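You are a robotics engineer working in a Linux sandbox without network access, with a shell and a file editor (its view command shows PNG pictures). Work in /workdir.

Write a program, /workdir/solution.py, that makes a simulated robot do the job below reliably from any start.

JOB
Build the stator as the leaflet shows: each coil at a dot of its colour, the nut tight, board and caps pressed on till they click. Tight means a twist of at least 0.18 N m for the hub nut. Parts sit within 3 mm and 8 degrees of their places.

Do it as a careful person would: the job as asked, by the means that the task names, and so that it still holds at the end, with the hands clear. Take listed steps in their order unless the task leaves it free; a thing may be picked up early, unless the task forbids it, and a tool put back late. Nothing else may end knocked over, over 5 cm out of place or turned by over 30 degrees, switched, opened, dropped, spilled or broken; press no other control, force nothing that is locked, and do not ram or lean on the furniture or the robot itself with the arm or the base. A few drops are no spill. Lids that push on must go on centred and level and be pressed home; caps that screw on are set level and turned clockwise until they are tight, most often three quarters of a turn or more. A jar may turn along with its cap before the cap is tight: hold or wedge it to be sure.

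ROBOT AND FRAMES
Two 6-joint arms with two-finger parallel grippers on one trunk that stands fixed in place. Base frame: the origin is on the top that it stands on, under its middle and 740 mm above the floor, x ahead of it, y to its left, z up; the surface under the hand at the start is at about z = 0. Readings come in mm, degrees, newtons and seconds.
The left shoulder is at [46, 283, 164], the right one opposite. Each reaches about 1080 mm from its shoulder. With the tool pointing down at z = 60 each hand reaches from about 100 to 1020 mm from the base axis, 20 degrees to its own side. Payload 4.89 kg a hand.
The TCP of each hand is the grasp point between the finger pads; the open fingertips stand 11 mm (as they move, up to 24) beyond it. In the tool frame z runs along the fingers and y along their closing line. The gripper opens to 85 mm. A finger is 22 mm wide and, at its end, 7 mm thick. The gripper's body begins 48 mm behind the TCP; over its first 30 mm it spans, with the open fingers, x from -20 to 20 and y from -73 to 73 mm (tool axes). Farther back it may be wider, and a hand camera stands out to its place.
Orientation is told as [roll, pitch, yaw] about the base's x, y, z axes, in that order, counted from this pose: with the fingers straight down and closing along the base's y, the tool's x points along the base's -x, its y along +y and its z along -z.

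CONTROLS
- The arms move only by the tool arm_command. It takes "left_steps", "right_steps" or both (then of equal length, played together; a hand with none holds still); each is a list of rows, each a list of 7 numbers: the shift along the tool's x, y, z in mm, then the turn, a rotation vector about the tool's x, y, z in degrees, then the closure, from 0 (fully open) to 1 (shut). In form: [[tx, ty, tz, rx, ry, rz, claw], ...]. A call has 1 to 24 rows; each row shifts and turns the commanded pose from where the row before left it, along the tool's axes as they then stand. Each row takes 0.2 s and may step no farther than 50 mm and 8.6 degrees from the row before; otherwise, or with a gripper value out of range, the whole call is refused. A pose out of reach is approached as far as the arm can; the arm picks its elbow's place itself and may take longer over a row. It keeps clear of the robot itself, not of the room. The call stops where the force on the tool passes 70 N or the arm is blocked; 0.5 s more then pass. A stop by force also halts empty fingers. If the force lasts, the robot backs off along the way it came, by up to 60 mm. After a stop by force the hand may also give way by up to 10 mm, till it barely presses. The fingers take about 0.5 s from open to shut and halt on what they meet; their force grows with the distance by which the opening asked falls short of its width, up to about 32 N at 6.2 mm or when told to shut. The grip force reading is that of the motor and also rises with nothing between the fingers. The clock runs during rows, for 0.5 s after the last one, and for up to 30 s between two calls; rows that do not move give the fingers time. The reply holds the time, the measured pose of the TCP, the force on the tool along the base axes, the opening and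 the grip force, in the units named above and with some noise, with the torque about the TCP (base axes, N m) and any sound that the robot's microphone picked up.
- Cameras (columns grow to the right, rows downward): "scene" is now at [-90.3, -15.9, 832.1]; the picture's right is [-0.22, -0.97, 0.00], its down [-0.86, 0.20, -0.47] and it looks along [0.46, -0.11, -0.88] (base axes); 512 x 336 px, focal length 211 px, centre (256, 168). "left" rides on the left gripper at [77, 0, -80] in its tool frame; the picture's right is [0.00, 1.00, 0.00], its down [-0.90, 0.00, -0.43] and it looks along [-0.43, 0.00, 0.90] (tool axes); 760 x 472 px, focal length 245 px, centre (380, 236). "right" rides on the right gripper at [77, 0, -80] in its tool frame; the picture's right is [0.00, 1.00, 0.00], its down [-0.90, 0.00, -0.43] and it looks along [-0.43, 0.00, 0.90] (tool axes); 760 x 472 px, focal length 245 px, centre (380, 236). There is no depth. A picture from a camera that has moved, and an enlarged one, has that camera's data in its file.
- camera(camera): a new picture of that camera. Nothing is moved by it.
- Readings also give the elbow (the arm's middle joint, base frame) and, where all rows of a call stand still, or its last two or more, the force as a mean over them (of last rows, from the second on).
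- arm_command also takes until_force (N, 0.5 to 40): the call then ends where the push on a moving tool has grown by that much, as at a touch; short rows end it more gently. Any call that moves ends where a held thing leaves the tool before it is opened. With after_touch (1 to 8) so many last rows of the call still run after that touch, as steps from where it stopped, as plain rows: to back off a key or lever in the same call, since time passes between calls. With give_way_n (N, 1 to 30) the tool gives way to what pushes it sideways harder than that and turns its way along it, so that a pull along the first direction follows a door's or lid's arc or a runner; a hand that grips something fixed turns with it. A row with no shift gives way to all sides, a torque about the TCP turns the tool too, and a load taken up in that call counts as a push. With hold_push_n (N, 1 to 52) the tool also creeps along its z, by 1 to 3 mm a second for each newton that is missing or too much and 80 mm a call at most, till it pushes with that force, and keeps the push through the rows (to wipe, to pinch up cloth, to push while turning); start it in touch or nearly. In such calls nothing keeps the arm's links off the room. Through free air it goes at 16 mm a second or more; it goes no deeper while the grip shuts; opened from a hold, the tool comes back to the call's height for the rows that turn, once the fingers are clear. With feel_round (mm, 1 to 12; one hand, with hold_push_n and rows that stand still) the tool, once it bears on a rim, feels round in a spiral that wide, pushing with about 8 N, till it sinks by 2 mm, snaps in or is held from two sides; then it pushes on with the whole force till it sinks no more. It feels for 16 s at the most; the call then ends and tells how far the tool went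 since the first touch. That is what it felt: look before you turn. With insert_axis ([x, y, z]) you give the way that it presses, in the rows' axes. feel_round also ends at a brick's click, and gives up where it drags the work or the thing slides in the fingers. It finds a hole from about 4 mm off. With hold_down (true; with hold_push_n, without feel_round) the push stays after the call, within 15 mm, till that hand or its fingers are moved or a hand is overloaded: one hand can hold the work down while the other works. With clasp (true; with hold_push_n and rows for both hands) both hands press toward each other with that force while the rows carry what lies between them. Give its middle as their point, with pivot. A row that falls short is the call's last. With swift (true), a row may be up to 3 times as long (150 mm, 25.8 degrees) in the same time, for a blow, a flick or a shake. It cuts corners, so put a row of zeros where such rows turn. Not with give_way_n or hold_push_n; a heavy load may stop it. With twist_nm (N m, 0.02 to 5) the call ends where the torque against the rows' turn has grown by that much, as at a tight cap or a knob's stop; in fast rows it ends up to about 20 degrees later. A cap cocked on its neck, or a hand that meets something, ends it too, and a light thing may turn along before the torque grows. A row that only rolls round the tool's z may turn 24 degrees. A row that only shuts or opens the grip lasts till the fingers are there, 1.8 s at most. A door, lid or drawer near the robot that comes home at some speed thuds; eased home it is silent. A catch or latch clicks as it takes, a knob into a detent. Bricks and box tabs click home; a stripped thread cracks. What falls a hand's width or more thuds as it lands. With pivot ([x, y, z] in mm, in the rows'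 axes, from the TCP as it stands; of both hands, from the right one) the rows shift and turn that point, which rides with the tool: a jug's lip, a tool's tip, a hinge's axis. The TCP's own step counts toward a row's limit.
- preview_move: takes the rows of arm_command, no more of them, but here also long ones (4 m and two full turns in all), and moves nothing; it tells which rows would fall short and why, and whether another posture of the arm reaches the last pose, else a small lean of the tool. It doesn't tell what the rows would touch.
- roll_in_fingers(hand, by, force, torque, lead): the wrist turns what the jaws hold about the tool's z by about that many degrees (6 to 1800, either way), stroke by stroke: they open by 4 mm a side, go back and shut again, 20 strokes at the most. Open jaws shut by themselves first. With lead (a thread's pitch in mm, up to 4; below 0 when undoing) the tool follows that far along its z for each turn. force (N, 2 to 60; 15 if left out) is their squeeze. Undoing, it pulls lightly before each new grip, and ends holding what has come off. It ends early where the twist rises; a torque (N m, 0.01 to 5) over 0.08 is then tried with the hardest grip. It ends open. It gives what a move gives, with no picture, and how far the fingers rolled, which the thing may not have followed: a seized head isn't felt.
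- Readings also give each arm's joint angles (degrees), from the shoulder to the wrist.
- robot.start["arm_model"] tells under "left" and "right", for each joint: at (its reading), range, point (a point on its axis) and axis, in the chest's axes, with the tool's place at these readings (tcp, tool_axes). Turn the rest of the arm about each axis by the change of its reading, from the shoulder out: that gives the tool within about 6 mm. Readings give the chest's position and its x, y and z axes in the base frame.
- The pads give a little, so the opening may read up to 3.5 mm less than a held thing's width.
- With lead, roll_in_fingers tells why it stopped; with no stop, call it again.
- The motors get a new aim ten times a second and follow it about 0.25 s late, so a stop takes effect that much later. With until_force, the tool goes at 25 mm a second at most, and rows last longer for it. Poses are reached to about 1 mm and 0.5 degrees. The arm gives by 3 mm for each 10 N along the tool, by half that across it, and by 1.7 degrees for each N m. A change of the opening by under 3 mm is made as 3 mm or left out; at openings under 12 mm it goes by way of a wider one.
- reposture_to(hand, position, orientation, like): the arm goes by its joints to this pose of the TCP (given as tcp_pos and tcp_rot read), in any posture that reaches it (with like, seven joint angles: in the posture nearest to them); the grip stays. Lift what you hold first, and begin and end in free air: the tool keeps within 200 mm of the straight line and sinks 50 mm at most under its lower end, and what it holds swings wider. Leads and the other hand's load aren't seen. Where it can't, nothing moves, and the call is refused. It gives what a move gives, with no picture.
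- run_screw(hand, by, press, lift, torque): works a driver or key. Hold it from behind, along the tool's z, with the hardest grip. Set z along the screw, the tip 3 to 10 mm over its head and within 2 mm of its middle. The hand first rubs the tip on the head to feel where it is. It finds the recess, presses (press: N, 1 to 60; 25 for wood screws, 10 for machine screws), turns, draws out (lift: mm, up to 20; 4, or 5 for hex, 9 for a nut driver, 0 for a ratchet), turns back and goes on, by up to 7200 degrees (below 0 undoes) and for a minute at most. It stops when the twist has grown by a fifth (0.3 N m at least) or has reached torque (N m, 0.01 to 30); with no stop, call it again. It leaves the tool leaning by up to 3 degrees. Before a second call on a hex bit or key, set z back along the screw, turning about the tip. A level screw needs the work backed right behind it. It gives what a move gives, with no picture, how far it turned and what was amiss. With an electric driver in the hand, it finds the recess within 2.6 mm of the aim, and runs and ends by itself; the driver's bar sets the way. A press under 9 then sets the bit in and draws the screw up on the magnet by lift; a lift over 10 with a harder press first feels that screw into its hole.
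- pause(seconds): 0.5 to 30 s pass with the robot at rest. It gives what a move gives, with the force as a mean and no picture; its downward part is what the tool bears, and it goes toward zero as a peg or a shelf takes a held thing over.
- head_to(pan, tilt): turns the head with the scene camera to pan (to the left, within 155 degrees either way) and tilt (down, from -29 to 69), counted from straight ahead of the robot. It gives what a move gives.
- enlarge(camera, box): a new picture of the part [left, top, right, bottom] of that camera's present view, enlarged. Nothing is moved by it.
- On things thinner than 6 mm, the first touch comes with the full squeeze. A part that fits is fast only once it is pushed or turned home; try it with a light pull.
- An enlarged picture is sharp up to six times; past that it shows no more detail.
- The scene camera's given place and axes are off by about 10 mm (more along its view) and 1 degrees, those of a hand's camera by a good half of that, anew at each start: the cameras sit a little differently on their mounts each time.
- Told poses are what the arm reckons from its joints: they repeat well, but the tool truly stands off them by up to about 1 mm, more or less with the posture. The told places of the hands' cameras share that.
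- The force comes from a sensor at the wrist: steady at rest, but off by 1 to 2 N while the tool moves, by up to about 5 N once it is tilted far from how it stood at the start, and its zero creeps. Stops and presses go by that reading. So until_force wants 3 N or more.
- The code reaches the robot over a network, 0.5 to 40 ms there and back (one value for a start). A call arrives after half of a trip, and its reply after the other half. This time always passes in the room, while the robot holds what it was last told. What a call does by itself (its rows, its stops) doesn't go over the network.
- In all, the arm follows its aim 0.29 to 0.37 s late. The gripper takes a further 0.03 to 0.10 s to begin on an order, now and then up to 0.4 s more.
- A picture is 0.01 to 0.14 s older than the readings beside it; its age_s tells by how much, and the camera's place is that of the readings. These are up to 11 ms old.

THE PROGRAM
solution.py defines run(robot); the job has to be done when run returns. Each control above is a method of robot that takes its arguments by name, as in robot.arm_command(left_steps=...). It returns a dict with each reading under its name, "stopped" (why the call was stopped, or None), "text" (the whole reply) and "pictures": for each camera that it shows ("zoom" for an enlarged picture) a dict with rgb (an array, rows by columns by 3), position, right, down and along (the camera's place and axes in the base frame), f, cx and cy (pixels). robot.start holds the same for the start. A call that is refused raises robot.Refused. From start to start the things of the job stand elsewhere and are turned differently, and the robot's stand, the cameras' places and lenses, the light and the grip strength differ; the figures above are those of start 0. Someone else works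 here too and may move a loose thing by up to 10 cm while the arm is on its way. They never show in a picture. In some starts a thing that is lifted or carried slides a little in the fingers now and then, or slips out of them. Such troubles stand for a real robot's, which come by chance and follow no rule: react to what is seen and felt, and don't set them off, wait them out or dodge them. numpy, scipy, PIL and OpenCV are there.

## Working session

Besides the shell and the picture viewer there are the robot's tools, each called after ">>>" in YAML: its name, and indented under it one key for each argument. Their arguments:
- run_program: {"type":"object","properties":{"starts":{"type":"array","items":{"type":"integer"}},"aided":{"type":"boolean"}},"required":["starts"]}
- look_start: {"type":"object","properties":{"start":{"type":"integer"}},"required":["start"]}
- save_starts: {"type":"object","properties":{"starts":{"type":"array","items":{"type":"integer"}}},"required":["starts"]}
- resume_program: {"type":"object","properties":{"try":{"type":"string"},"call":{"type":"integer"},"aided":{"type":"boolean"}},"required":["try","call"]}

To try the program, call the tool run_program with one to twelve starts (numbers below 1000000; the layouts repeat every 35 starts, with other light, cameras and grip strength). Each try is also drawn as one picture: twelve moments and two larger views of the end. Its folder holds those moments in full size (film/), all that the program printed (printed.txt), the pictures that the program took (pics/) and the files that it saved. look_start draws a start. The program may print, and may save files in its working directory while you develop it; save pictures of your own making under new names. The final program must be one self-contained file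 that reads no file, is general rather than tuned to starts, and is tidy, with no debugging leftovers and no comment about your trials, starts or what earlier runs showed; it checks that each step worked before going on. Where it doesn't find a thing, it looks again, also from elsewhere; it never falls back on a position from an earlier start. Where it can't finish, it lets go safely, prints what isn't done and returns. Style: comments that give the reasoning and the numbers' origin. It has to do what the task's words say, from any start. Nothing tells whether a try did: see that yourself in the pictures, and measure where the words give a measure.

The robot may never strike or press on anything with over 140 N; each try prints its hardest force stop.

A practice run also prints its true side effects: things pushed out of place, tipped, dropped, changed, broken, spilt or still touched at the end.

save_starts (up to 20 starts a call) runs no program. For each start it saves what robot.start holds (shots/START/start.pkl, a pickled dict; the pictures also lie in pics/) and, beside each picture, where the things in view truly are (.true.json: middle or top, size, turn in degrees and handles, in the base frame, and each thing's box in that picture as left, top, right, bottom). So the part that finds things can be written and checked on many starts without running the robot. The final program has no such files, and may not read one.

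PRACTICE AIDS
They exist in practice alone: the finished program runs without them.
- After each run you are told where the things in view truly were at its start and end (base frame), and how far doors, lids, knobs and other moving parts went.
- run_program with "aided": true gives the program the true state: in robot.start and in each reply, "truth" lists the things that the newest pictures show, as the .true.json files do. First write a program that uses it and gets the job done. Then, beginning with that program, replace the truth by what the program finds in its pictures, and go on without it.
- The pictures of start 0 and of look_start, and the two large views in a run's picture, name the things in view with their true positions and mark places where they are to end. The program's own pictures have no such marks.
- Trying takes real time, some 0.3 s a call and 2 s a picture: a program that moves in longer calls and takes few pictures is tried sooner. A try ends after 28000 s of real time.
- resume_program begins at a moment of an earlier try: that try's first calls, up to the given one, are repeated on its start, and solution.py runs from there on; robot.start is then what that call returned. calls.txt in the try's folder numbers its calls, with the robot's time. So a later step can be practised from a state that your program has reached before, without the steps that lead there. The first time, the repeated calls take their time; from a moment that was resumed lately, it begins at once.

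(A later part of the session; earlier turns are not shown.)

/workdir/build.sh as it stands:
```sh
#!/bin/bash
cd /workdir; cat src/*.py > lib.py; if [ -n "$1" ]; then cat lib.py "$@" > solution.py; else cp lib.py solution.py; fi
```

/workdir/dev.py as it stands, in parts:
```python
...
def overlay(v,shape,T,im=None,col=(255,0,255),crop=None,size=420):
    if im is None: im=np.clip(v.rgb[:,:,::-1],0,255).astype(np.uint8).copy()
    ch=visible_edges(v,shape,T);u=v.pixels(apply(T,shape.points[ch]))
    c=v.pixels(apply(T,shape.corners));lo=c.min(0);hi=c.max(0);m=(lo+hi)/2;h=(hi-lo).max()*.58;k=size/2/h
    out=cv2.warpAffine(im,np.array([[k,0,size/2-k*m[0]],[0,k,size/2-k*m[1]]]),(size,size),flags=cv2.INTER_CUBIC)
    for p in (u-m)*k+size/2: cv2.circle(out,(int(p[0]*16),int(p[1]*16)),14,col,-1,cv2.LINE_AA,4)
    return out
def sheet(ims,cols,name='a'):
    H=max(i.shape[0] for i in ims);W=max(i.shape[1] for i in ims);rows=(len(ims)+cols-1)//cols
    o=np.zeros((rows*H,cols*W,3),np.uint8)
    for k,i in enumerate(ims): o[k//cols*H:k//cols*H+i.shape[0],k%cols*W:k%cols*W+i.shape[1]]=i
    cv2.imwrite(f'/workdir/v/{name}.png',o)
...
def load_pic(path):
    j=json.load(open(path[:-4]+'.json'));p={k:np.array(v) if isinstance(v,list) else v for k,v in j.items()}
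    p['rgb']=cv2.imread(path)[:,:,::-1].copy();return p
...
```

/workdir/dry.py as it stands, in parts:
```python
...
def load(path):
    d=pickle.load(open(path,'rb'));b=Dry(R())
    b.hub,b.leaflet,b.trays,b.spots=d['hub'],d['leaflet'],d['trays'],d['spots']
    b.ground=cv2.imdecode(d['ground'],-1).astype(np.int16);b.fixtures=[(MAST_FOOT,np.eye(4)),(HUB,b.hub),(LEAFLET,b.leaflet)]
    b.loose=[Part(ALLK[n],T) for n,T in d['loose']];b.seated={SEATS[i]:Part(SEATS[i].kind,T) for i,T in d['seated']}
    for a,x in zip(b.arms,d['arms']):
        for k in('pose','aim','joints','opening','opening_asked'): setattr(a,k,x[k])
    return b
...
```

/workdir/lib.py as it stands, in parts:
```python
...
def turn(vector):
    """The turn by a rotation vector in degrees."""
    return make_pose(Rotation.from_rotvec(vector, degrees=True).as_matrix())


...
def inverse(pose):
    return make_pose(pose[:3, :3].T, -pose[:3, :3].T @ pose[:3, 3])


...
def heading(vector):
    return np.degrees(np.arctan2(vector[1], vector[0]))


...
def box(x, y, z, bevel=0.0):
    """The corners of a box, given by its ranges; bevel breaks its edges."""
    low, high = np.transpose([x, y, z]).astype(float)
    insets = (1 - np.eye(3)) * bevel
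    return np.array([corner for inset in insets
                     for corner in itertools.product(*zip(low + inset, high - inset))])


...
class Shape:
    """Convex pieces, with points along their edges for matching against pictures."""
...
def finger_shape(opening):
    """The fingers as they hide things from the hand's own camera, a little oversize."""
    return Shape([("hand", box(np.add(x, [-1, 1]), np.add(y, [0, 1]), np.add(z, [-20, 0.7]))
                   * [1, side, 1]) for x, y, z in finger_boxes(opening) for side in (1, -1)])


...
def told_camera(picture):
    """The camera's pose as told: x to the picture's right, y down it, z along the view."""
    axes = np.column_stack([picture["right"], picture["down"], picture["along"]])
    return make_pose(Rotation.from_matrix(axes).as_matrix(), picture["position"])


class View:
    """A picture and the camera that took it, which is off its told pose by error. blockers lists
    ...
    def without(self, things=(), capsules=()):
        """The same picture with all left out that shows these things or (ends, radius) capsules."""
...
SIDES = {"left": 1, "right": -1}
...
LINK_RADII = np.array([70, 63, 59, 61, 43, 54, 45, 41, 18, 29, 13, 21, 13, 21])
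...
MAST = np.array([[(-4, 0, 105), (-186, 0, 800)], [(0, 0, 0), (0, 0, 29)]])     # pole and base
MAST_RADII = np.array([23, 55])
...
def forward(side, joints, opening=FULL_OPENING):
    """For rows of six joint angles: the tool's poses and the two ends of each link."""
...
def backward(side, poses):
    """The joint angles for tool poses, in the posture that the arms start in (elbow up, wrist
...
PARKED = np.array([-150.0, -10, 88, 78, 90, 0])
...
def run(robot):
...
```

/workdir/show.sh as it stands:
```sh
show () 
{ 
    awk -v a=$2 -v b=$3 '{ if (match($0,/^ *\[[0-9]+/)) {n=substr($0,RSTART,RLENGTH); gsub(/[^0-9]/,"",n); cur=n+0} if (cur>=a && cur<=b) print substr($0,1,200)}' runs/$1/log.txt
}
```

>>> run_program:
  starts: [36,56,57,58,59,60,61,62,63,64,65,66]
  aided: true

```text
start 36: the program ran to its end; ended at 1601 s after 624 calls; force stops 0; side effects: none; picture: runs/031_start36/film.png
truly, at the start (base frame, mm): yellow coil segment middle [316.0, -373.0, 28.0], turned 11.0 degrees; yellow coil segment middle [215.0, 147.0, 28.0], turned -14.0 degrees; green coil segment middle [305.0, 194.0, 28.0], turned -18.0 degrees; blue coil segment middle [282.0, -238.0, 28.0], turned 17.0 degrees; blue coil segment middle [252.0, 282.0, 28.0], turned -15.0 degrees; yellow coil segment middle [210.0, -256.0, 28.0], turned 13.0 degrees; yellow coil segment middle [324.0, 262.0, 28.0], turned -19.0 degrees; green coil segment middle [244.0, -392.0, 28.0], turned 16.0 degrees; green coil segment middle [286.0, 127.0, 28.0], turned -16.0 degrees; blue coil segment middle [299.0, -306.0, 28.0], turned 12.0 degrees; blue coil segment middle [234.0, 214.0, 28.0], turned -13.0 degrees; terminal plate middle [47.0, -255.0, 7.0], turned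 17.0 degrees; brass spacer middle [-91.0, 210.0, 6.0], turned 157.0 degrees; hall board middle [-53.0, -377.0, 7.0], turned 53.0 degrees; segment tray middle [265.0, -314.0, 9.0], turned 104.0 degrees
truly, at the end (base frame, mm): yellow coil segment middle [96.0, -89.0, 61.0], turned -151.0 degrees; yellow coil segment middle [89.0, -59.0, 61.0], turned 179.0 degrees; green coil segment middle [182.0, -8.0, 61.0], turned 59.0 degrees; green coil segment middle [118.0, -112.0, 61.0], turned -121.0 degrees; blue coil segment middle [120.0, -6.0, 61.0], turned 119.0 degrees; blue coil segment middle [202.0, -92.0, 61.0], turned -31.0 degrees; yellow coil segment middle [204.0, -30.0, 61.0], turned 29.0 degrees; yellow coil segment middle [211.0, -61.0, 61.0], turned -1.0 degrees; green coil segment middle [150.0, -122.0, 61.0], turned -91.0 degrees; green coil segment middle [151.0, 1.0, 61.0], turned 89.0 degrees; blue coil segment middle [181.0, -115.0, 61.0], turned -61.0 degrees; blue coil segment middle [98.0, -28.0, 61.0], turned 149.0 degrees; terminal plate middle [150.0, -60.0, 80.0], turned -1.0 degrees; brass spacer middle [150.0, -60.0, 93.0], turned -174.0 degrees; hall board middle [119.0, -59.0, 83.0], turned -1.0 degrees; yellow terminal cap middle [170.0, -90.0, 87.0], turned -43.0 degrees
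[624] The stator is built.

start 56: the program ran to its end; ended at 1481 s after 598 calls; force stops 0; side effects: none; picture: runs/031_start56/film.png
truly, at the start (base frame, mm): yellow coil segment middle [275.0, 215.0, 28.0], turned 173.0 degrees; yellow coil segment middle [280.0, -300.0, 28.0], turned -172.0 degrees; green coil segment middle [345.0, 140.0, 28.0], turned 176.0 degrees; green coil segment middle [214.0, -378.0, 28.0], turned -176.0 degrees; blue coil segment middle [266.0, 75.0, 28.0], turned 179.0 degrees; blue coil segment middle [295.0, -439.0, 28.0], turned -173.0 degrees; yellow coil segment middle [340.0, 70.0, 28.0], turned 175.0 degrees; green coil segment middle [349.0, 210.0, 28.0], turned 178.0 degrees; green coil segment middle [206.0, -308.0, 28.0], turned -174.0 degrees; blue coil segment middle [271.0, 145.0, 28.0], turned 174.0 degrees; blue coil segment middle [287.0, -369.0, 28.0], turned -171.0 degrees; terminal plate middle [542.0, 206.0, 7.0], turned -170.0 degrees; brass spacer middle [517.0, -360.0, 6.0], turned 35.0 degrees; hall board middle [508.0, 101.0, 7.0], turned 1.0 degrees; yellow terminal cap middle [505.0, -161.0, 7.0], turned -45.0 degrees; green terminal cap middle [473.0, -249.0, 7.0], turned 69.0 degrees
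truly, at the end (base frame, mm): yellow coil segment middle [296.0, -170.0, 61.0], turned -151.0 degrees; yellow coil segment middle [411.0, -142.0, 61.0], turned -1.0 degrees; green coil segment middle [319.0, -193.0, 61.0], turned -121.0 degrees; green coil segment middle [352.0, -79.0, 61.0], turned 88.0 degrees; blue coil segment middle [380.0, -194.0, 61.0], turned -61.0 degrees; blue coil segment middle [298.0, -108.0, 61.0], turned 149.0 degrees; yellow coil segment middle [289.0, -139.0, 61.0], turned 179.0 degrees; yellow coil segment middle [404.0, -110.0, 61.0], turned 29.0 degrees; green coil segment middle [349.0, -201.0, 61.0], turned -90.0 degrees; green coil segment middle [382.0, -87.0, 61.0], turned 59.0 degrees; blue coil segment middle [320.0, -86.0, 61.0], turned 119.0 degrees; blue coil segment middle [402.0, -172.0, 61.0], turned -31.0 degrees; terminal plate middle [350.0, -140.0, 80.0], turned 178.0 degrees; brass spacer middle [350.0, -140.0, 93.0], turned 124.0 degrees; hall board middle [381.0, -141.0, 83.0], turned 177.0 degrees; yellow terminal cap middle [330.0, -110.0, 87.0], turned 134.0 degrees
[598] The stator is built.

start 57: the program ran to its end; ended at 1458 s after 597 calls; force stops 0; side effects: none; picture: runs/031_start57/film.png
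truly, at the start (base frame, mm): yellow coil segment middle [231.0, 307.0, 28.0], turned -171.0 degrees; yellow coil segment middle [307.0, -241.0, 28.0], turned -161.0 degrees; green coil segment middle [317.0, 254.0, 28.0], turned -168.0 degrees; green coil segment middle [257.0, -330.0, 28.0], turned -165.0 degrees; blue coil segment middle [259.0, 170.0, 28.0], turned -165.0 degrees; blue coil segment middle [349.0, -375.0, 28.0], turned -162.0 degrees; yellow coil segment middle [332.0, 185.0, 28.0], turned -169.0 degrees; yellow coil segment middle [278.0, -397.0, 28.0], turned -166.0 degrees; green coil segment middle [303.0, 322.0, 28.0], turned -166.0 degrees; green coil segment middle [237.0, -263.0, 28.0], turned -163.0 degrees; blue coil segment middle [245.0, 239.0, 28.0], turned -170.0 degrees; blue coil segment middle [328.0, -308.0, 28.0], turned -160.0 degrees; terminal plate middle [462.0, 170.0, 7.0], turned 0.0 degrees; hall board middle [475.0, 296.0, 7.0], turned -52.0 degrees; yellow terminal cap middle [506.0, -189.0, 7.0], turned -83.0 degrees; green terminal cap middle [342.0, -160.0, 7.0], turned -160.0 degrees
truly, at the end (base frame, mm): yellow coil segment middle [411.0, -41.0, 61.0], turned -1.0 degrees; yellow coil segment middle [289.0, -39.0, 61.0], turned 179.0 degrees; green coil segment middle [319.0, -93.0, 61.0], turned -121.0 degrees; green coil segment middle [352.0, 21.0, 61.0], turned 89.0 degrees; blue coil segment middle [379.0, -94.0, 61.0], turned -61.0 degrees; blue coil segment middle [297.0, -9.0, 61.0], turned 149.0 degrees; yellow coil segment middle [296.0, -70.0, 61.0], turned -151.0 degrees; yellow coil segment middle [404.0, -11.0, 61.0], turned 28.0 degrees; green coil segment middle [349.0, -101.0, 61.0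], turned -91.0 degrees; green coil segment middle [381.0, 13.0, 61.0], turned 58.0 degrees; blue coil segment middle [321.0, 14.0, 61.0], turned 119.0 degrees; blue coil segment middle [403.0, -71.0, 61.0], turned -31.0 degrees; terminal plate middle [350.0, -40.0, 80.0], turned 179.0 degrees; brass spacer middle [351.0, -40.0, 93.0], turned -53.0 degrees; hall board middle [381.0, -40.0, 83.0], turned 178.0 degrees; yellow terminal cap middle [330.0, -10.0, 87.0], turned 102.0 degrees
[211] the green coil at dot 9 stops 3 mm above its seat
[447] the blue cap has left the fingers
[597] The stator is built.

start 58: the program ran to its end; ended at 1704 s after 665 calls; force stops 0; side effects: none; picture: runs/031_start58/film.png
truly, at the start (base frame, mm): yellow coil segment middle [146.0, 163.0, 28.0], turned -168.0 degrees; yellow coil segment middle [317.0, -308.0, 28.0], turned 172.0 degrees; green coil segment middle [236.0, 114.0, 28.0], turned -165.0 degrees; green coil segment middle [231.0, -364.0, 28.0], turned 168.0 degrees; blue coil segment middle [182.0, 27.0, 28.0], turned -162.0 degrees; blue coil segment middle [292.0, -446.0, 28.0], turned 171.0 degrees; yellow coil segment middle [253.0, 46.0, 28.0], turned -166.0 degrees; yellow coil segment middle [219.0, -433.0, 28.0], turned 167.0 degrees; green coil segment middle [218.0, 182.0, 28.0], turned -163.0 degrees; green coil segment middle [244.0, -295.0, 28.0], turned 170.0 degrees; blue coil segment middle [164.0, 95.0, 28.0], turned -167.0 degrees; blue coil segment middle [304.0, -377.0, 28.0], turned 173.0 degrees; terminal plate middle [407.0, 94.0, 7.0], turned -142.0 degrees; brass spacer middle [520.0, -233.0, 6.0], turned -128.0 degrees; hall board middle [391.0, 250.0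, 7.0], turned -131.0 degrees; yellow terminal cap middle [392.0, -379.0, 7.0], turned -66.0 degrees
truly, at the end (base frame, mm): yellow coil segment middle [411.0, -139.0, 61.0], turned 3.0 degrees; yellow coil segment middle [288.0, -140.0, 61.0], turned 180.0 degrees; green coil segment middle [380.0, -87.0, 61.0], turned 60.0 degrees; green coil segment middle [350.0, -201.0, 61.0], turned -90.0 degrees; blue coil segment middle [380.0, -194.0, 61.0], turned -63.0 degrees; blue coil segment middle [296.0, -110.0, 61.0], turned 150.0 degrees; yellow coil segment middle [296.0, -170.0, 61.0], turned -150.0 degrees; yellow coil segment middle [403.0, -110.0, 61.0], turned 30.0 degrees; green coil segment middle [350.0, -79.0, 61.0], turned 90.0 degrees; green coil segment middle [319.0, -193.0, 61.0], turned -120.0 degrees; blue coil segment middle [319.0, -87.0, 61.0], turned 120.0 degrees; blue coil segment middle [403.0, -171.0, 61.0], turned -32.0 degrees; terminal plate middle [350.0, -140.0, 80.0], turned 180.0 degrees; brass spacer middle [350.0, -140.0, 93.0], turned -67.0 degrees; hall board middle [381.0, -140.0, 83.0], turned -180.0 degrees; yellow terminal cap middle [329.0, -110.0, 87.0], turned 103.0 degrees
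[302] the blue coil at dot 6 stops 26 mm above its seat
[313] the blue coil at dot 6 stops 23 mm above its seat
[532] the fingers were stopped on the way to the green cap
[543] the fingers were stopped on the way to the green cap
[633] the fingers shut to 7 mm on the yellow cap
[665] The stator is built.

start 59: the program ran to its end; ended at 1620 s after 515 calls; force stops 0; side effects: none; picture: runs/031_start59/film.png
truly, at the start (base frame, mm): yellow coil segment middle [259.0, 327.0, 28.0], turned 175.0 degrees; yellow coil segment middle [282.0, -172.0, 28.0], turned -180.0 degrees; green coil segment middle [331.0, 254.0, 28.0], turned 178.0 degrees; green coil segment middle [206.0, -240.0, 28.0], turned 176.0 degrees; blue coil segment middle [254.0, 187.0, 28.0], turned -179.0 degrees; blue coil segment middle [278.0, -312.0, 28.0], turned 179.0 degrees; yellow coil segment middle [328.0, 184.0, 28.0], turned 177.0 degrees; yellow coil segment middle [204.0, -310.0, 28.0], turned 175.0 degrees; green coil segment middle [333.0, 324.0, 28.0], turned 180.0 degrees; green coil segment middle [208.0, -170.0, 28.0], turned 178.0 degrees; blue coil segment middle [257.0, 257.0, 28.0], turned 176.0 degrees; blue coil segment middle [280.0, -242.0, 28.0], turned -179.0 degrees; terminal plate middle [488.0, 199.0, 7.0], turned 95.0 degrees; brass spacer middle [216.0, -44.0, 6.0], turned -137.0 degrees; hall board middle [442.0, 293.0, 7.0], turned 128.0 degrees; yellow terminal cap middle [407.0, -314.0, 7.0], turned 20.0 degrees
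truly, at the end (base frame, mm): yellow coil segment middle [297.0, -22.0, 61.0], turned -150.0 degrees; yellow coil segment middle [289.0, 10.0, 61.0], turned 180.0 degrees; green coil segment middle [381.0, 64.0, 61.0], turned 60.0 degrees; green coil segment middle [320.0, -44.0, 61.0], turned -119.0 degrees; blue coil segment middle [254.0, 187.0, 28.0], turned -179.0 degrees; blue coil segment middle [278.0, -312.0, 28.0], turned 179.0 degrees; yellow coil segment middle [412.0, 11.0, 61.0], turned 1.0 degrees; yellow coil segment middle [403.0, 41.0, 61.0], turned 31.0 degrees; green coil segment middle [323.0, 180.0, 18.0], turned 112.0 degrees; green coil segment middle [350.0, -52.0, 61.0], turned -89.0 degrees; blue coil segment middle [257.0, 257.0, 28.0], turned 176.0 degrees; blue coil segment middle [280.0, -242.0, 28.0], turned -179.0 degrees; terminal plate middle [488.0, 199.0, 7.0], turned 95.0 degrees; brass spacer middle [216.0, -44.0, 6.0], turned -137.0 degrees; hall board middle [442.0, 293.0, 7.0], turned 128.0 degrees; green terminal cap middle [533.0, 57.0, 7.0], turned -121.0 degrees
[95] the yellow coil has left the fingers
[177] the green coil has left the fingers
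[250] the green coil has left the fingers
[253] no hand can take the green coil to its seat
[256] no hand can take the green coil to its seat
[342] no hand can take the green coil to its seat
[511] the green coil was not found
[511] Stopped: the green coil at dot 10 could not be put in
[515] Not done: green coil at dot 10, blue coil at dot 5, blue coil at dot 6, blue coil at dot 11, blue coil at dot 12, terminal plate, spacer, nut, hall board, blue cap, green cap, yellow cap

start 60: the program ran to its end; ended at 1462 s after 571 calls; force stops 0; side effects: none; picture: runs/031_start60/film.png
truly, at the start (base frame, mm): yellow coil segment middle [141.0, 123.0, 28.0], turned -164.0 degrees; yellow coil segment middle [333.0, -347.0, 28.0], turned -173.0 degrees; green coil segment middle [233.0, 82.0, 28.0], turned -161.0 degrees; green coil segment middle [265.0, -422.0, 28.0], turned -177.0 degrees; blue coil segment middle [186.0, -9.0, 28.0], turned -158.0 degrees; blue coil segment middle [345.0, -486.0, 28.0], turned -174.0 degrees; yellow coil segment middle [256.0, 15.0, 28.0], turned -162.0 degrees; yellow coil segment middle [271.0, -492.0, 28.0], turned -178.0 degrees; green coil segment middle [210.0, 148.0, 28.0], turned -159.0 degrees; green coil segment middle [260.0, -353.0, 28.0], turned -175.0 degrees; blue coil segment middle [164.0, 57.0, 28.0], turned -163.0 degrees; blue coil segment middle [339.0, -416.0, 28.0], turned -172.0 degrees; terminal plate middle [447.0, 29.0, 7.0], turned -168.0 degrees; hall board middle [500.0, 213.0, 7.0], turned 85.0 degrees; yellow terminal cap middle [428.0, -353.0, 7.0], turned -104.0 degrees; green terminal cap middle [518.0, -168.0, 7.0], turned -76.0 degrees
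truly, at the end (base frame, mm): yellow coil segment middle [411.0, -142.0, 61.0], turned -3.0 degrees; yellow coil segment middle [289.0, -138.0, 61.0], turned 177.0 degrees; green coil segment middle [317.0, -192.0, 61.0], turned -125.0 degrees; green coil segment middle [352.0, -79.0, 61.0], turned 89.0 degrees; blue coil segment middle [380.0, -194.0, 61.0], turned -61.0 degrees; blue coil segment middle [297.0, -109.0, 61.0], turned 149.0 degrees; yellow coil segment middle [296.0, -169.0, 61.0], turned -153.0 degrees; yellow coil segment middle [404.0, -111.0, 61.0], turned 27.0 degrees; green coil segment middle [349.0, -201.0, 61.0], turned -91.0 degrees; green coil segment middle [382.0, -88.0, 61.0], turned 58.0 degrees; blue coil segment middle [403.0, -172.0, 61.0], turned -31.0 degrees; blue coil segment middle [321.0, -86.0, 61.0], turned 119.0 degrees; terminal plate middle [350.0, -140.0, 80.0], turned 179.0 degrees; brass spacer middle [350.0, -140.0, 93.0], turned -97.0 degrees; hall board middle [381.0, -141.0, 83.0], turned 179.0 degrees; yellow terminal cap middle [330.0, -110.0, 87.0], turned 136.0 degrees
[571] The stator is built.

start 61: the program ran to its end; ended at 1420 s after 511 calls; force stops 0; side effects: none; picture: runs/031_start61/film.png
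truly, at the start (base frame, mm): yellow coil segment middle [194.0, 182.0, 28.0], turned 170.0 degrees; yellow coil segment middle [327.0, -347.0, 28.0], turned 162.0 degrees; green coil segment middle [260.0, 104.0, 28.0], turned 173.0 degrees; green coil segment middle [234.0, -389.0, 28.0], turned 158.0 degrees; blue coil segment middle [178.0, 43.0, 28.0], turned 176.0 degrees; blue coil segment middle [280.0, -479.0, 28.0], turned 161.0 degrees; yellow coil segment middle [252.0, 34.0, 28.0], turned 172.0 degrees; green coil segment middle [268.0, 173.0, 28.0], turned 175.0 degrees; green coil segment middle [257.0, -322.0, 28.0], turned 160.0 degrees; blue coil segment middle [186.0, 112.0, 28.0], turned 171.0 degrees; blue coil segment middle [303.0, -413.0, 28.0], turned 163.0 degrees; terminal plate middle [414.0, 75.0, 7.0], turned -3.0 degrees; hall board middle [462.0, 286.0, 7.0], turned 55.0 degrees; yellow terminal cap middle [465.0, -397.0, 7.0], turned -104.0 degrees; green terminal cap middle [454.0, -194.0, 7.0], turned 118.0 degrees; blue terminal cap middle [405.0, -320.0, 11.0], turned -112.0 degrees
truly, at the end (base frame, mm): yellow coil segment middle [411.0, -139.0, 61.0], turned 0.0 degrees; yellow coil segment middle [289.0, -141.0, 61.0], turned -180.0 degrees; green coil segment middle [320.0, -193.0, 61.0], turned -120.0 degrees; green coil segment middle [350.0, -78.0, 61.0], turned 90.0 degrees; blue coil segment middle [380.0, -193.0, 61.0], turned -60.0 degrees; blue coil segment middle [228.0, -480.0, 22.0], turned -124.0 degrees; yellow coil segment middle [297.0, -171.0, 61.0], turned -150.0 degrees; yellow coil segment middle [403.0, -110.0, 61.0], turned 30.0 degrees; green coil segment middle [350.0, -201.0, 61.0], turned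 -90.0 degrees; green coil segment middle [381.0, -86.0, 61.0], turned 60.0 degrees; blue coil segment middle [319.0, -87.0, 61.0], turned 120.0 degrees; blue coil segment middle [403.0, -171.0, 61.0], turned -30.0 degrees; terminal plate middle [414.0, 75.0, 7.0], turned -3.0 degrees; brass spacer middle [214.0, -225.0, 6.0], turned -93.0 degrees; hall board middle [462.0, 286.0, 7.0], turned 55.0 degrees; green terminal cap middle [454.0, -194.0, 7.0], turned 118.0 degrees
[263] the blue coil has left the fingers
[343] the blue coil has left the fingers
[507] the blue coil was not found
[507] Stopped: the blue coil at dot 12 could not be put in
[511] Not done: blue coil at dot 12, terminal plate, spacer, nut, hall board, blue cap, green cap, yellow cap

start 62: the program ran to its end; ended at 1334 s after 541 calls; force stops 0; side effects: none; picture: runs/031_start62/film.png
truly, at the start (base frame, mm): yellow coil segment middle [166.0, 212.0, 28.0], turned -171.0 degrees; yellow coil segment middle [298.0, -270.0, 28.0], turned -174.0 degrees; green coil segment middle [253.0, 159.0, 28.0], turned -168.0 degrees; green coil segment middle [229.0, -345.0, 28.0], turned -178.0 degrees; blue coil segment middle [195.0, 75.0, 28.0], turned -165.0 degrees; blue coil segment middle [308.0, -410.0, 28.0], turned -175.0 degrees; yellow coil segment middle [267.0, 90.0, 28.0], turned -169.0 degrees; yellow coil segment middle [234.0, -415.0, 28.0], turned -179.0 degrees; green coil segment middle [238.0, 228.0, 28.0], turned -166.0 degrees; green coil segment middle [224.0, -275.0, 28.0], turned -176.0 degrees; blue coil segment middle [180.0, 144.0, 28.0], turned -170.0 degrees; blue coil segment middle [303.0, -340.0, 28.0], turned -173.0 degrees;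 terminal plate middle [397.0, 111.0, 7.0], turned -163.0 degrees; brass spacer middle [521.0, -88.0, 6.0], turned -121.0 degrees; hall board middle [503.0, 158.0, 7.0], turned -124.0 degrees; yellow terminal cap middle [559.0, -373.0, 7.0], turned -92.0 degrees
truly, at the end (base frame, mm): yellow coil segment middle [288.0, -90.0, 61.0], turned -180.0 degrees; yellow coil segment middle [403.0, -60.0, 61.0], turned 29.0 degrees; green coil segment middle [349.0, -29.0, 61.0], turned 90.0 degrees; green coil segment middle [320.0, -143.0, 61.0], turned -119.0 degrees; blue coil segment middle [296.0, -60.0, 61.0], turned 150.0 degrees; blue coil segment middle [403.0, -120.0, 61.0], turned -30.0 degrees; yellow coil segment middle [411.0, -90.0, 61.0], turned 0.0 degrees; yellow coil segment middle [297.0, -120.0, 61.0], turned -150.0 degrees; green coil segment middle [350.0, -151.0, 61.0], turned -90.0 degrees; green coil segment middle [380.0, -37.0, 61.0], turned 60.0 degrees; blue coil segment middle [381.0, -143.0, 61.0], turned -60.0 degrees; blue coil segment middle [319.0, -37.0, 61.0], turned 120.0 degrees; terminal plate middle [511.0, 29.0, 7.0], turned 30.0 degrees; brass spacer middle [521.0, -88.0, 6.0], turned -121.0 degrees; hall board middle [503.0, 158.0, 7.0], turned -124.0 degrees
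[341] the terminal plate stops 10 mm above its seat
[354] the terminal plate stops 11 mm above its seat
[385] the terminal plate stops 10 mm above its seat
[398] the terminal plate stops 10 mm above its seat
[429] the terminal plate stops 10 mm above its seat
[442] the terminal plate stops 11 mm above its seat
[472] the terminal plate stops 10 mm above its seat
[537] Stopped: the terminal plate could not be put in
[541] Not done: terminal plate, spacer, nut, hall board, blue cap, green cap, yellow cap

start 63: the program ran to its end; ended at 1840 s after 619 calls; force stops 0; side effects: none; picture: runs/031_start63/film.png
truly, at the start (base frame, mm): yellow coil segment middle [210.0, 333.0, 28.0], turned -173.0 degrees; yellow coil segment middle [298.0, -168.0, 28.0], turned -177.0 degrees; green coil segment middle [295.0, 276.0, 28.0], turned -170.0 degrees; green coil segment middle [225.0, -239.0, 28.0], turned 179.0 degrees; blue coil segment middle [233.0, 195.0, 28.0], turned -167.0 degrees; blue coil segment middle [300.0, -308.0, 28.0], turned -178.0 degrees; yellow coil segment middle [306.0, 207.0, 28.0], turned -171.0 degrees; yellow coil segment middle [226.0, -309.0, 28.0], turned 178.0 degrees; green coil segment middle [283.0, 345.0, 28.0], turned -168.0 degrees; green coil segment middle [224.0, -169.0, 28.0], turned -179.0 degrees; blue coil segment middle [222.0, 264.0, 28.0], turned -172.0 degrees; blue coil segment middle [299.0, -238.0, 28.0], turned -176.0 degrees; terminal plate middle [517.0, 321.0, 7.0], turned 85.0 degrees; hall board middle [420.0, 225.0, 7.0], turned 144.0 degrees; yellow terminal cap middle [426.0, -134.0, 7.0], turned 168.0 degrees; green terminal cap middle [455.0, 80.0, 7.0], turned -1.0 degrees
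truly, at the end (base frame, mm): yellow coil segment middle [361.0, 10.0, 61.0], turned 0.0 degrees; yellow coil segment middle [239.0, 10.0, 61.0], turned -179.0 degrees; green coil segment middle [330.0, 63.0, 61.0], turned 61.0 degrees; green coil segment middle [301.0, -51.0, 61.0], turned -90.0 degrees; blue coil segment middle [-49.0, 306.0, 18.0], turned 9.0 degrees; blue coil segment middle [268.0, 63.0, 61.0], turned 121.0 degrees; yellow coil segment middle [247.0, -21.0, 61.0], turned -150.0 degrees; yellow coil segment middle [353.0, 41.0, 61.0], turned 30.0 degrees; green coil segment middle [300.0, 71.0, 61.0], turned 90.0 degrees; green coil segment middle [270.0, -44.0, 61.0], turned -119.0 degrees; blue coil segment middle [354.0, -20.0, 61.0], turned -30.0 degrees; blue coil segment middle [332.0, -43.0, 61.0], turned -60.0 degrees; terminal plate middle [517.0, 321.0, 7.0], turned 85.0 degrees; brass spacer middle [135.0, -226.0, 6.0], turned -32.0 degrees; hall board middle [420.0, 225.0, 7.0], turned 144.0 degrees; green terminal cap middle [455.0, 80.0, 7.0], turned -1.0 degrees
[237] the green coil at dot 10 stops 3 mm above its seat
[258] the blue coil has left the fingers
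[417] the blue coil has left the fingers
[617] the blue coil was not found
[617] Stopped: the blue coil at dot 12 could not be put in
[619] Not done: blue coil at dot 12, terminal plate, spacer, nut, hall board, blue cap, green cap, yellow cap

start 64: the program ran to its end; ended at 1604 s after 604 calls; force stops 0; side effects: none; picture: runs/031_start64/film.png
truly, at the start (base frame, mm): yellow coil segment middle [210.0, 356.0, 28.0], turned 176.0 degrees; yellow coil segment middle [281.0, -146.0, 28.0], turned 174.0 degrees; green coil segment middle [283.0, 284.0, 28.0], turned 179.0 degrees; green coil segment middle [198.0, -205.0, 28.0], turned 170.0 degrees; blue coil segment middle [207.0, 216.0, 28.0], turned -178.0 degrees; blue coil segment middle [262.0, -284.0, 28.0], turned 173.0 degrees; yellow coil segment middle [281.0, 214.0, 28.0], turned 178.0 degrees; yellow coil segment middle [188.0, -274.0, 28.0], turned 169.0 degrees; green coil segment middle [284.0, 354.0, 28.0], turned -179.0 degrees; green coil segment middle [208.0, -135.0, 28.0], turned 172.0 degrees; blue coil segment middle [209.0, 286.0, 28.0], turned 177.0 degrees; blue coil segment middle [271.0, -215.0, 28.0], turned 175.0 degrees; terminal plate middle [485.0, 184.0, 7.0], turned -117.0 degrees; brass spacer middle [550.0, 12.0, 6.0], turned -141.0 degrees; hall board middle [414.0, 333.0, 7.0], turned 114.0 degrees; yellow terminal cap middle [443.0, -199.0, 7.0], turned 142.0 degrees
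truly, at the end (base frame, mm): yellow coil segment middle [411.0, 58.0, 61.0], turned -1.0 degrees; yellow coil segment middle [289.0, 62.0, 61.0], turned 179.0 degrees; green coil segment middle [383.0, 113.0, 61.0], turned 58.0 degrees; green coil segment middle [349.0, -2.0, 61.0], turned -91.0 degrees; blue coil segment middle [321.0, 114.0, 61.0], turned 118.0 degrees; blue coil segment middle [402.0, 28.0, 61.0], turned -32.0 degrees; yellow coil segment middle [296.0, 31.0, 61.0], turned -152.0 degrees; yellow coil segment middle [404.0, 90.0, 61.0], turned 29.0 degrees; green coil segment middle [352.0, 121.0, 61.0], turned 88.0 degrees; green coil segment middle [318.0, 7.0, 61.0], turned -121.0 degrees; blue coil segment middle [298.0, 92.0, 61.0], turned 148.0 degrees; blue coil segment middle [380.0, 5.0, 61.0], turned -61.0 degrees; terminal plate middle [350.0, 60.0, 80.0], turned 178.0 degrees; brass spacer middle [350.0, 60.0, 93.0], turned 172.0 degrees; hall board middle [381.0, 59.0, 83.0], turned 178.0 degrees; yellow terminal cap middle [330.0, 90.0, 87.0], turned -61.0 degrees
[604] The stator is built.

start 65: the program ran to its end; ended at 1320 s after 521 calls; force stops 0; side effects: none; picture: runs/031_start65/film.png
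truly, at the start (base frame, mm): yellow coil segment middle [268.0, 318.0, 28.0], turned 175.0 degrees; yellow coil segment middle [293.0, -151.0, 28.0], turned -169.0 degrees; green coil segment middle [339.0, 245.0, 28.0], turned 178.0 degrees; green coil segment middle [231.0, -232.0, 28.0], turned -173.0 degrees; blue coil segment middle [263.0, 178.0, 28.0], turned -179.0 degrees; blue coil segment middle [316.0, -289.0, 28.0], turned -170.0 degrees; yellow coil segment middle [337.0, 175.0, 28.0], turned 177.0 degrees; yellow coil segment middle [243.0, -301.0, 28.0], turned -174.0 degrees; green coil segment middle [341.0, 315.0, 28.0], turned -180.0 degrees; green coil segment middle [220.0, -163.0, 28.0], turned -171.0 degrees; blue coil segment middle [265.0, 248.0, 28.0], turned 176.0 degrees; blue coil segment middle [304.0, -220.0, 28.0], turned -168.0 degrees; terminal plate middle [481.0, 172.0, 7.0], turned -71.0 degrees; brass spacer middle [494.0, 56.0, 6.0], turned -33.0 degrees; hall board middle [444.0, 289.0, 7.0], turned 47.0 degrees; yellow terminal cap middle [476.0, -371.0, 7.0], turned -20.0 degrees
truly, at the end (base frame, mm): yellow coil segment middle [412.0, 10.0, 61.0], turned 3.0 degrees; yellow coil segment middle [289.0, 11.0, 61.0], turned 179.0 degrees; green coil segment middle [382.0, 62.0, 61.0], turned 59.0 degrees; green coil segment middle [349.0, -51.0, 61.0], turned -90.0 degrees; blue coil segment middle [379.0, -44.0, 61.0], turned -61.0 degrees; blue coil segment middle [320.0, 63.0, 61.0], turned 119.0 degrees; yellow coil segment middle [296.0, -20.0, 61.0], turned -152.0 degrees; yellow coil segment middle [404.0, 39.0, 61.0], turned 30.0 degrees; green coil segment middle [352.0, 71.0, 61.0], turned 89.0 degrees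; green coil segment middle [318.0, -43.0, 61.0], turned -120.0 degrees; blue coil segment middle [298.0, 42.0, 61.0], turned 149.0 degrees; blue coil segment middle [402.0, -22.0, 61.0], turned -31.0 degrees; terminal plate middle [350.0, 10.0, 80.0], turned 179.0 degrees; brass spacer middle [350.0, 10.0, 93.0], turned -51.0 degrees; hall board middle [381.0, 9.0, 83.0], turned 179.0 degrees; yellow terminal cap middle [330.0, 40.0, 87.0], turned 102.0 degrees
[521] The stator is built.

start 66: the program ran to its end; ended at 1282 s after 519 calls; force stops 0; side effects: none; picture: runs/031_start66/film.png
truly, at the start (base frame, mm): yellow coil segment middle [224.0, 258.0, 28.0], turned 175.0 degrees; yellow coil segment middle [332.0, -294.0, 28.0], turned -174.0 degrees; green coil segment middle [295.0, 185.0, 28.0], turned 178.0 degrees; green coil segment middle [264.0, -369.0, 28.0], turned -178.0 degrees; blue coil segment middle [218.0, 118.0, 28.0], turned -179.0 degrees; blue coil segment middle [343.0, -434.0, 28.0], turned -175.0 degrees; yellow coil segment middle [292.0, 115.0, 28.0], turned 177.0 degrees; yellow coil segment middle [269.0, -439.0, 28.0], turned -179.0 degrees; green coil segment middle [298.0, 255.0, 28.0], turned 180.0 degrees; green coil segment middle [259.0, -299.0, 28.0], turned -176.0 degrees; blue coil segment middle [221.0, 188.0, 28.0], turned 176.0 degrees; blue coil segment middle [338.0, -364.0, 28.0], turned -173.0 degrees; terminal plate middle [468.0, 234.0, 7.0], turned 166.0 degrees; brass spacer middle [498.0, -172.0, 6.0], turned -22.0 degrees; hall board middle [440.0, 54.0, 7.0], turned 27.0 degrees; yellow terminal cap middle [465.0, -359.0, 7.0], turned -70.0 degrees
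truly, at the end (base frame, mm): yellow coil segment middle [412.0, -90.0, 61.0], turned 0.0 degrees; yellow coil segment middle [289.0, -90.0, 61.0], turned 180.0 degrees; green coil segment middle [381.0, -37.0, 61.0], turned 60.0 degrees; green coil segment middle [350.0, -152.0, 61.0], turned -90.0 degrees; blue coil segment middle [381.0, -143.0, 61.0], turned -60.0 degrees; blue coil segment middle [297.0, -60.0, 61.0], turned 150.0 degrees; yellow coil segment middle [297.0, -121.0, 61.0], turned -150.0 degrees; yellow coil segment middle [403.0, -59.0, 61.0], turned 30.0 degrees; green coil segment middle [351.0, -29.0, 61.0], turned 90.0 degrees; green coil segment middle [319.0, -143.0, 61.0], turned -120.0 degrees; blue coil segment middle [319.0, -37.0, 61.0], turned 120.0 degrees; blue coil segment middle [404.0, -120.0, 61.0], turned -30.0 degrees; terminal plate middle [350.0, -90.0, 80.0], turned -180.0 degrees; brass spacer middle [350.0, -90.0, 93.0], turned -8.0 degrees; hall board middle [381.0, -90.0, 83.0], turned -179.0 degrees; yellow terminal cap middle [329.0, -60.0, 87.0], turned 138.0 degrees
[519] The stator is built.
```

```bash
cd /workdir; . show.sh; show 031_start62 0 45 | cut -c1-200; show 031_start62 322 358 | cut -c1-200; cat fits.py; ls runs/031_start62/pics | head -40 | tr '\n' ' '
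```

```text
[21 43s 55r] right [1.68 0.95 0.64 0.09 0.09 0.22] [349.9  -90.41] 0.21 0.07
[41 94s 118r] left [-4.39  1.75  3.3   0.02 -0.29  0.47] [351.25 -90.08] 0.07 0.12
[41 94s 118r] leaflet [ 91.99 -93.47] -164.73 0.54 key 0.07
[328 743s 1058r] grip left 28.00 [-0.49  0.01 -1.15 -0.13 -0.17 -0.05] [-0.6 -0.3  0.3]
[331 753s 1073r] hold 0.89 [-0.22 -0.38 -0.25] [ 0.27 -0.04 -0.01]
[332 753s 1075r] base 0.98 [351.   -90.14  -0.05] [-0.25 -0.07 -0.05 -0.03 -0.06  0.22]
[336 766s 1093r] touch 11.85 [-0.2 -0.7  0.9] 
   [337] arm_command stopped=stopped in row 3 (left hand): it sank and bears again, or is held from two sides; the commanded pose is now the measured one heard=None
[337 772s 1108r] felt 11.05 [ 0.4 -0.8  1.1]
[338 773s 1111r] touch 11.05 [ 0.1 -0.6  1. ] 
   [339] arm_command stopped=stopped in row 3 (left hand): it sank and bears again, or is held from two sides; the commanded pose is now the measured one heard=None
[339 778s 1125r] felt 10.95 [0.5 0.1 1.2]
[340 779s 1127r] touch 10.85 [ 0.5 -0.3  0.6] 
   [341] arm_command stopped=stopped in row 3 (left hand): it sank and bears again, or is held from two sides; the commanded pose is now the measured one heard=None
[341 786s 1145r] felt 10.45 [-1.8 -1.  -0.3]
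!! the terminal plate stops 10 mm above its seat
[341 786s 1145r] trouble
[344 792s 1155r] hold 0.88 [ 0.77 -0.06 -0.34] [0.99 4.53 0.37]
[345 792s 1158r] base 0.98 [350.98 -90.03  -0.07] [-0.26  0.05 -0.07 -0.05 -0.06  0.19]
[349 804s 1175r] touch 23.61 [-0.2 -0.1 -0.7] 
   [350] arm_command stopped=stopped in row 3 (left hand): it sank and bears again, or is held from two sides; the commanded pose is now the measured one heard=None
[350 811s 1195r] felt 11.31 [-0.9  0.   0.5]
[351 812s 1197r] touch 11.31 [-0.2 -0.4  0.5] 
   [352] arm_command stopped=stopped in row 3 (left hand): it sank and bears again, or is held from two sides; the commanded pose is now the measured one heard=None
[352 817s 1211r] felt 11.01 [0.8 0.2 1.7]
[353 819s 1214r] touch 11.01 [ 0.2 -0.2  1.6] 
   [354] arm_command stopped=stopped in row 3 (left hand): it sank and bears again, or is held from two sides; the commanded pose is now the measured one heard=None
[354 825s 1230r] felt 10.91 [-0.8 -0.5  0.5]
!! the terminal plate stops 11 mm above its seat
[354 825s 1230r] trouble
[357 832s 1243r] hold 0.92 [ 0.45 -0.16 -0.37] [0.19 2.25 0.  ]
import sys,glob,cv2
from dev import sheet
run=sys.argv[1];pat=sys.argv[2] if len(sys.argv)>2 else '';lo=int(sys.argv[3]) if len(sys.argv)>3 else 0;hi=int(sys.argv[4]) if len(sys.argv)>4 else 99999
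fs=[f for f in sorted(glob.glob(f'runs/{run}/fits/*.png')) if any(p in f.split('/')[-1] for p in pat.split(',')) and lo<=int(f.split('/')[-1][:4])<=hi]
sheet([cv2.imread(f) for f in fs[-24:]],6 if len(fs)>4 else len(fs))
000_left.json 000_left.png 000_right.json 000_right.png 000_scene.json 000_scene.png 006_zoom.json 006_zoom.png 010_zoom.json 010_zoom.png 011_right.json 011_right.png 015_zoom.json 015_zoom.png 016_right.json 016_right.png 019_zoom.json 019_zoom.png 020_right.json 020_right.png 022_zoom.json 022_zoom.png 023_right.json 023_right.png 026_zoom.json 026_zoom.png 027_right.json 027_right.png 038_zoom.json 038_zoom.png 039_left.json 039_left.png 042_zoom.json 042_zoom.png 043_left.json 043_left.png 046_zoom.json 046_zoom.png 047_left.json 047_left.png 
```

```bash
cd /workdir && sed -n 1,60p dev.py | cut -c1-220; python - <<'E'
import cv2,glob
from dev import sheet
fs=sorted(glob.glob('runs/031_start62/pics/0[1-5]*_zoom.png'))[:10]
ims=[cv2.imread(f) for f in fs]
ims=[cv2.resize(i[:,(i.shape[1]-i.shape[0])//2:][:,:i.shape[0]],(260,260),interpolation=cv2.INTER_AREA) for i in ims]
sheet(ims,5)
E
```

```text
from lib import *
import pickle,json,glob,time
np.set_printoptions(suppress=True,linewidth=160,precision=2)
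def overlay(v,shape,T,im=None,col=(255,0,255),crop=None,size=420):
    if im is None: im=np.clip(v.rgb[:,:,::-1],0,255).astype(np.uint8).copy()
    ch=visible_edges(v,shape,T);u=v.pixels(apply(T,shape.points[ch]))
    c=v.pixels(apply(T,shape.corners));lo=c.min(0);hi=c.max(0);m=(lo+hi)/2;h=(hi-lo).max()*.58;k=size/2/h
    out=cv2.warpAffine(im,np.array([[k,0,size/2-k*m[0]],[0,k,size/2-k*m[1]]]),(size,size),flags=cv2.INTER_CUBIC)
    for p in (u-m)*k+size/2: cv2.circle(out,(int(p[0]*16),int(p[1]*16)),14,col,-1,cv2.LINE_AA,4)
    return out
def sheet(ims,cols,name='a'):
    H=max(i.shape[0] for i in ims);W=max(i.shape[1] for i in ims);rows=(len(ims)+cols-1)//cols
    o=np.zeros((rows*H,cols*W,3),np.uint8)
    for k,i in enumerate(ims): o[k//cols*H:k//cols*H+i.shape[0],k%cols*W:k%cols*W+i.shape[1]]=i
    cv2.imwrite(f'/workdir/v/{name}.png',o)
def label(im,t): cv2.putText(im,t,(4,16),0,.5,(0,0,0),3);cv2.putText(im,t,(4,16),0,.5,(255,255,255),1);return im
def old_view(run,name,w=85):
    p=pickle.load(open(f'/workdir/runs/{run}/saved.pkl','rb'))[name]
    return View(p,np.ones(3,np.float32),np.load('/workdir/e0.npy'),make_pose(p['R'],p['tcp']),w)
def load_pic(path):
    j=json.load(open(path[:-4]+'.json'));p={k:np.array(v) if isinstance(v,list) else v for k,v in j.items()}
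    p['rgb']=cv2.imread(path)[:,:,::-1].copy();return p
MOUNT=shift([76,0,-79.7])@turn([0,-25.5,0])@turn(Z*90)
def unpack(d): return View(d['picture'],d['gains'],d['error'],d['tool'],d['opening'])

def unpack(d):
    if 'blockers' in d:
        v=View(d['picture'],d['gains'],d['error'],[(finger_shape(d['opening']),d['tool'])]);v.unmasked=d['unmasked'];return v
    v=View(d['picture'],d['gains'],d['error'],[(finger_shape(d['opening']),d['tool'])])
    best=None
    for side in (1,-1):
        q=backward(side,d['tool'])
        if np.isfinite(q).all():
            best=side
    v.tool=d['tool']
    return v
```

View /workdir/v/a.png

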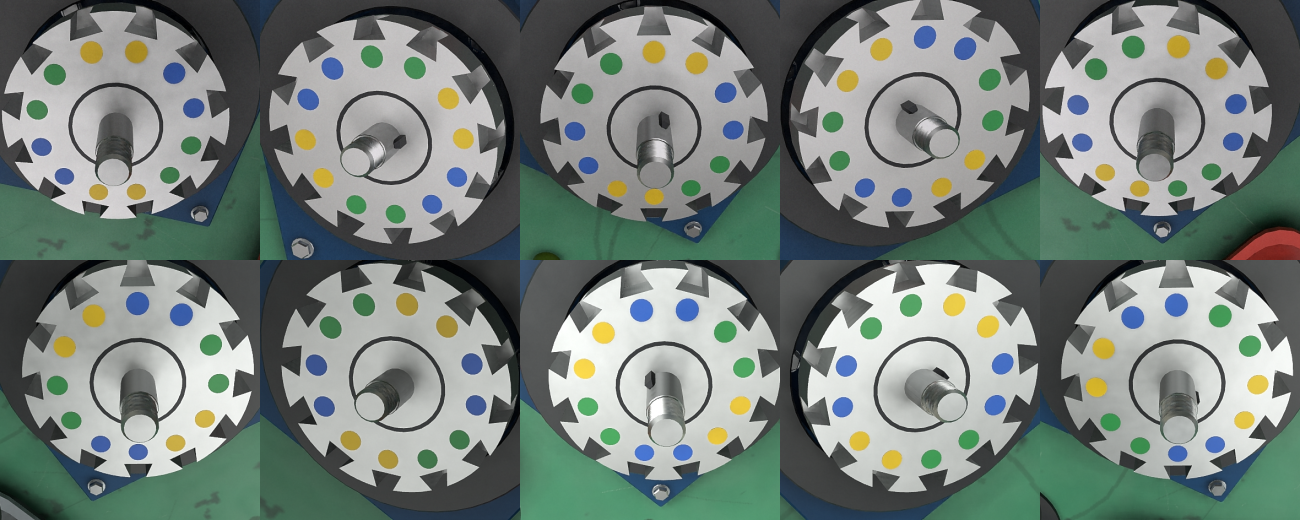

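```bash
cd /workdir && cat > keyv.py <<'E'
from dev import *
def setup_views(run):
    d=pickle.load(open(f'runs/{run}/states/0.pkl','rb'));arms={a['name']:a for a in d['arms']}
    fs=sorted(glob.glob(f'runs/{run}/pics/*.png'),key=lambda f:int(f.split('/')[-1].split('_')[0]));close=[];wide=[]
    for f,g in zip(fs,fs[1:]):
        n=int(f.split('/')[-1].split('_')[0]);side=g.split('_')[-1][:-4]
        if f.endswith('zoom.png') and side in arms and int(g.split('/')[-1].split('_')[0])==n+1 and len(close)<10:
            a=arms[side];close.append(View(load_pic(f),a['gains'],a['camera_error']))
            p=load_pic(g);tool=told_camera(p)@inverse(a['mount']);v=View(p,a['gains'],a['camera_error'],[(finger_shape(85),tool)])
            s=SIDES[side];L=forward(s,backward(s,tool))[1][0];O=forward(-s,PARKED)[1][0]
            wide.append(v.without(capsules=zip([*L[:7],*O,*MAST],[*LINK_RADII[:7],*LINK_RADII,*MAST_RADII])))
    hub=d['hub'];want=0 if int(run.split('start')[1])%35 in (1,10,14,32) else 180
    if np.cos(np.radians(heading(hub[:3,0])-want))<0: hub=hub@turn(Z*180)
    return close,wide,hub,d
RUNS=[p.split('/')[1] for a in ('025*','027*','030*','031*') for p in sorted(glob.glob(f'runs/{a}/states/0.pkl'))]
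if __name__=='__main__':
    close,wide,hub,d=setup_views('031_start62');KEY=Shape([('dark',box((7,10.2),(-2,2),(73,87)))])
    ims=[]
    for v in close:
        im=overlay(v,KEY,hub,size=260);ims.append(im)
    close,wide,hub,d=setup_views('031_start64')
    ims+=[overlay(v,KEY,hub,size=260) for v in close]
    sheet(ims,5)
E
./build.sh; python keyv.py; grep -h " leaflet " runs/0{25,27,30,31}*/log.txt | awk '{print $(NF-2)}' | sort | tr '\n' ' '
```

```text
0.54 0.63 0.64 0.64 0.65 0.65 0.66 0.67 0.69 0.73 0.73 0.74 0.74 0.75 0.75 0.75 0.75 0.76 0.76 0.76 0.76 0.76 0.76 0.76 0.76 0.76 0.77 0.77 0.77 0.78 0.78 0.78 0.78 0.78 0.79 0.79 
```

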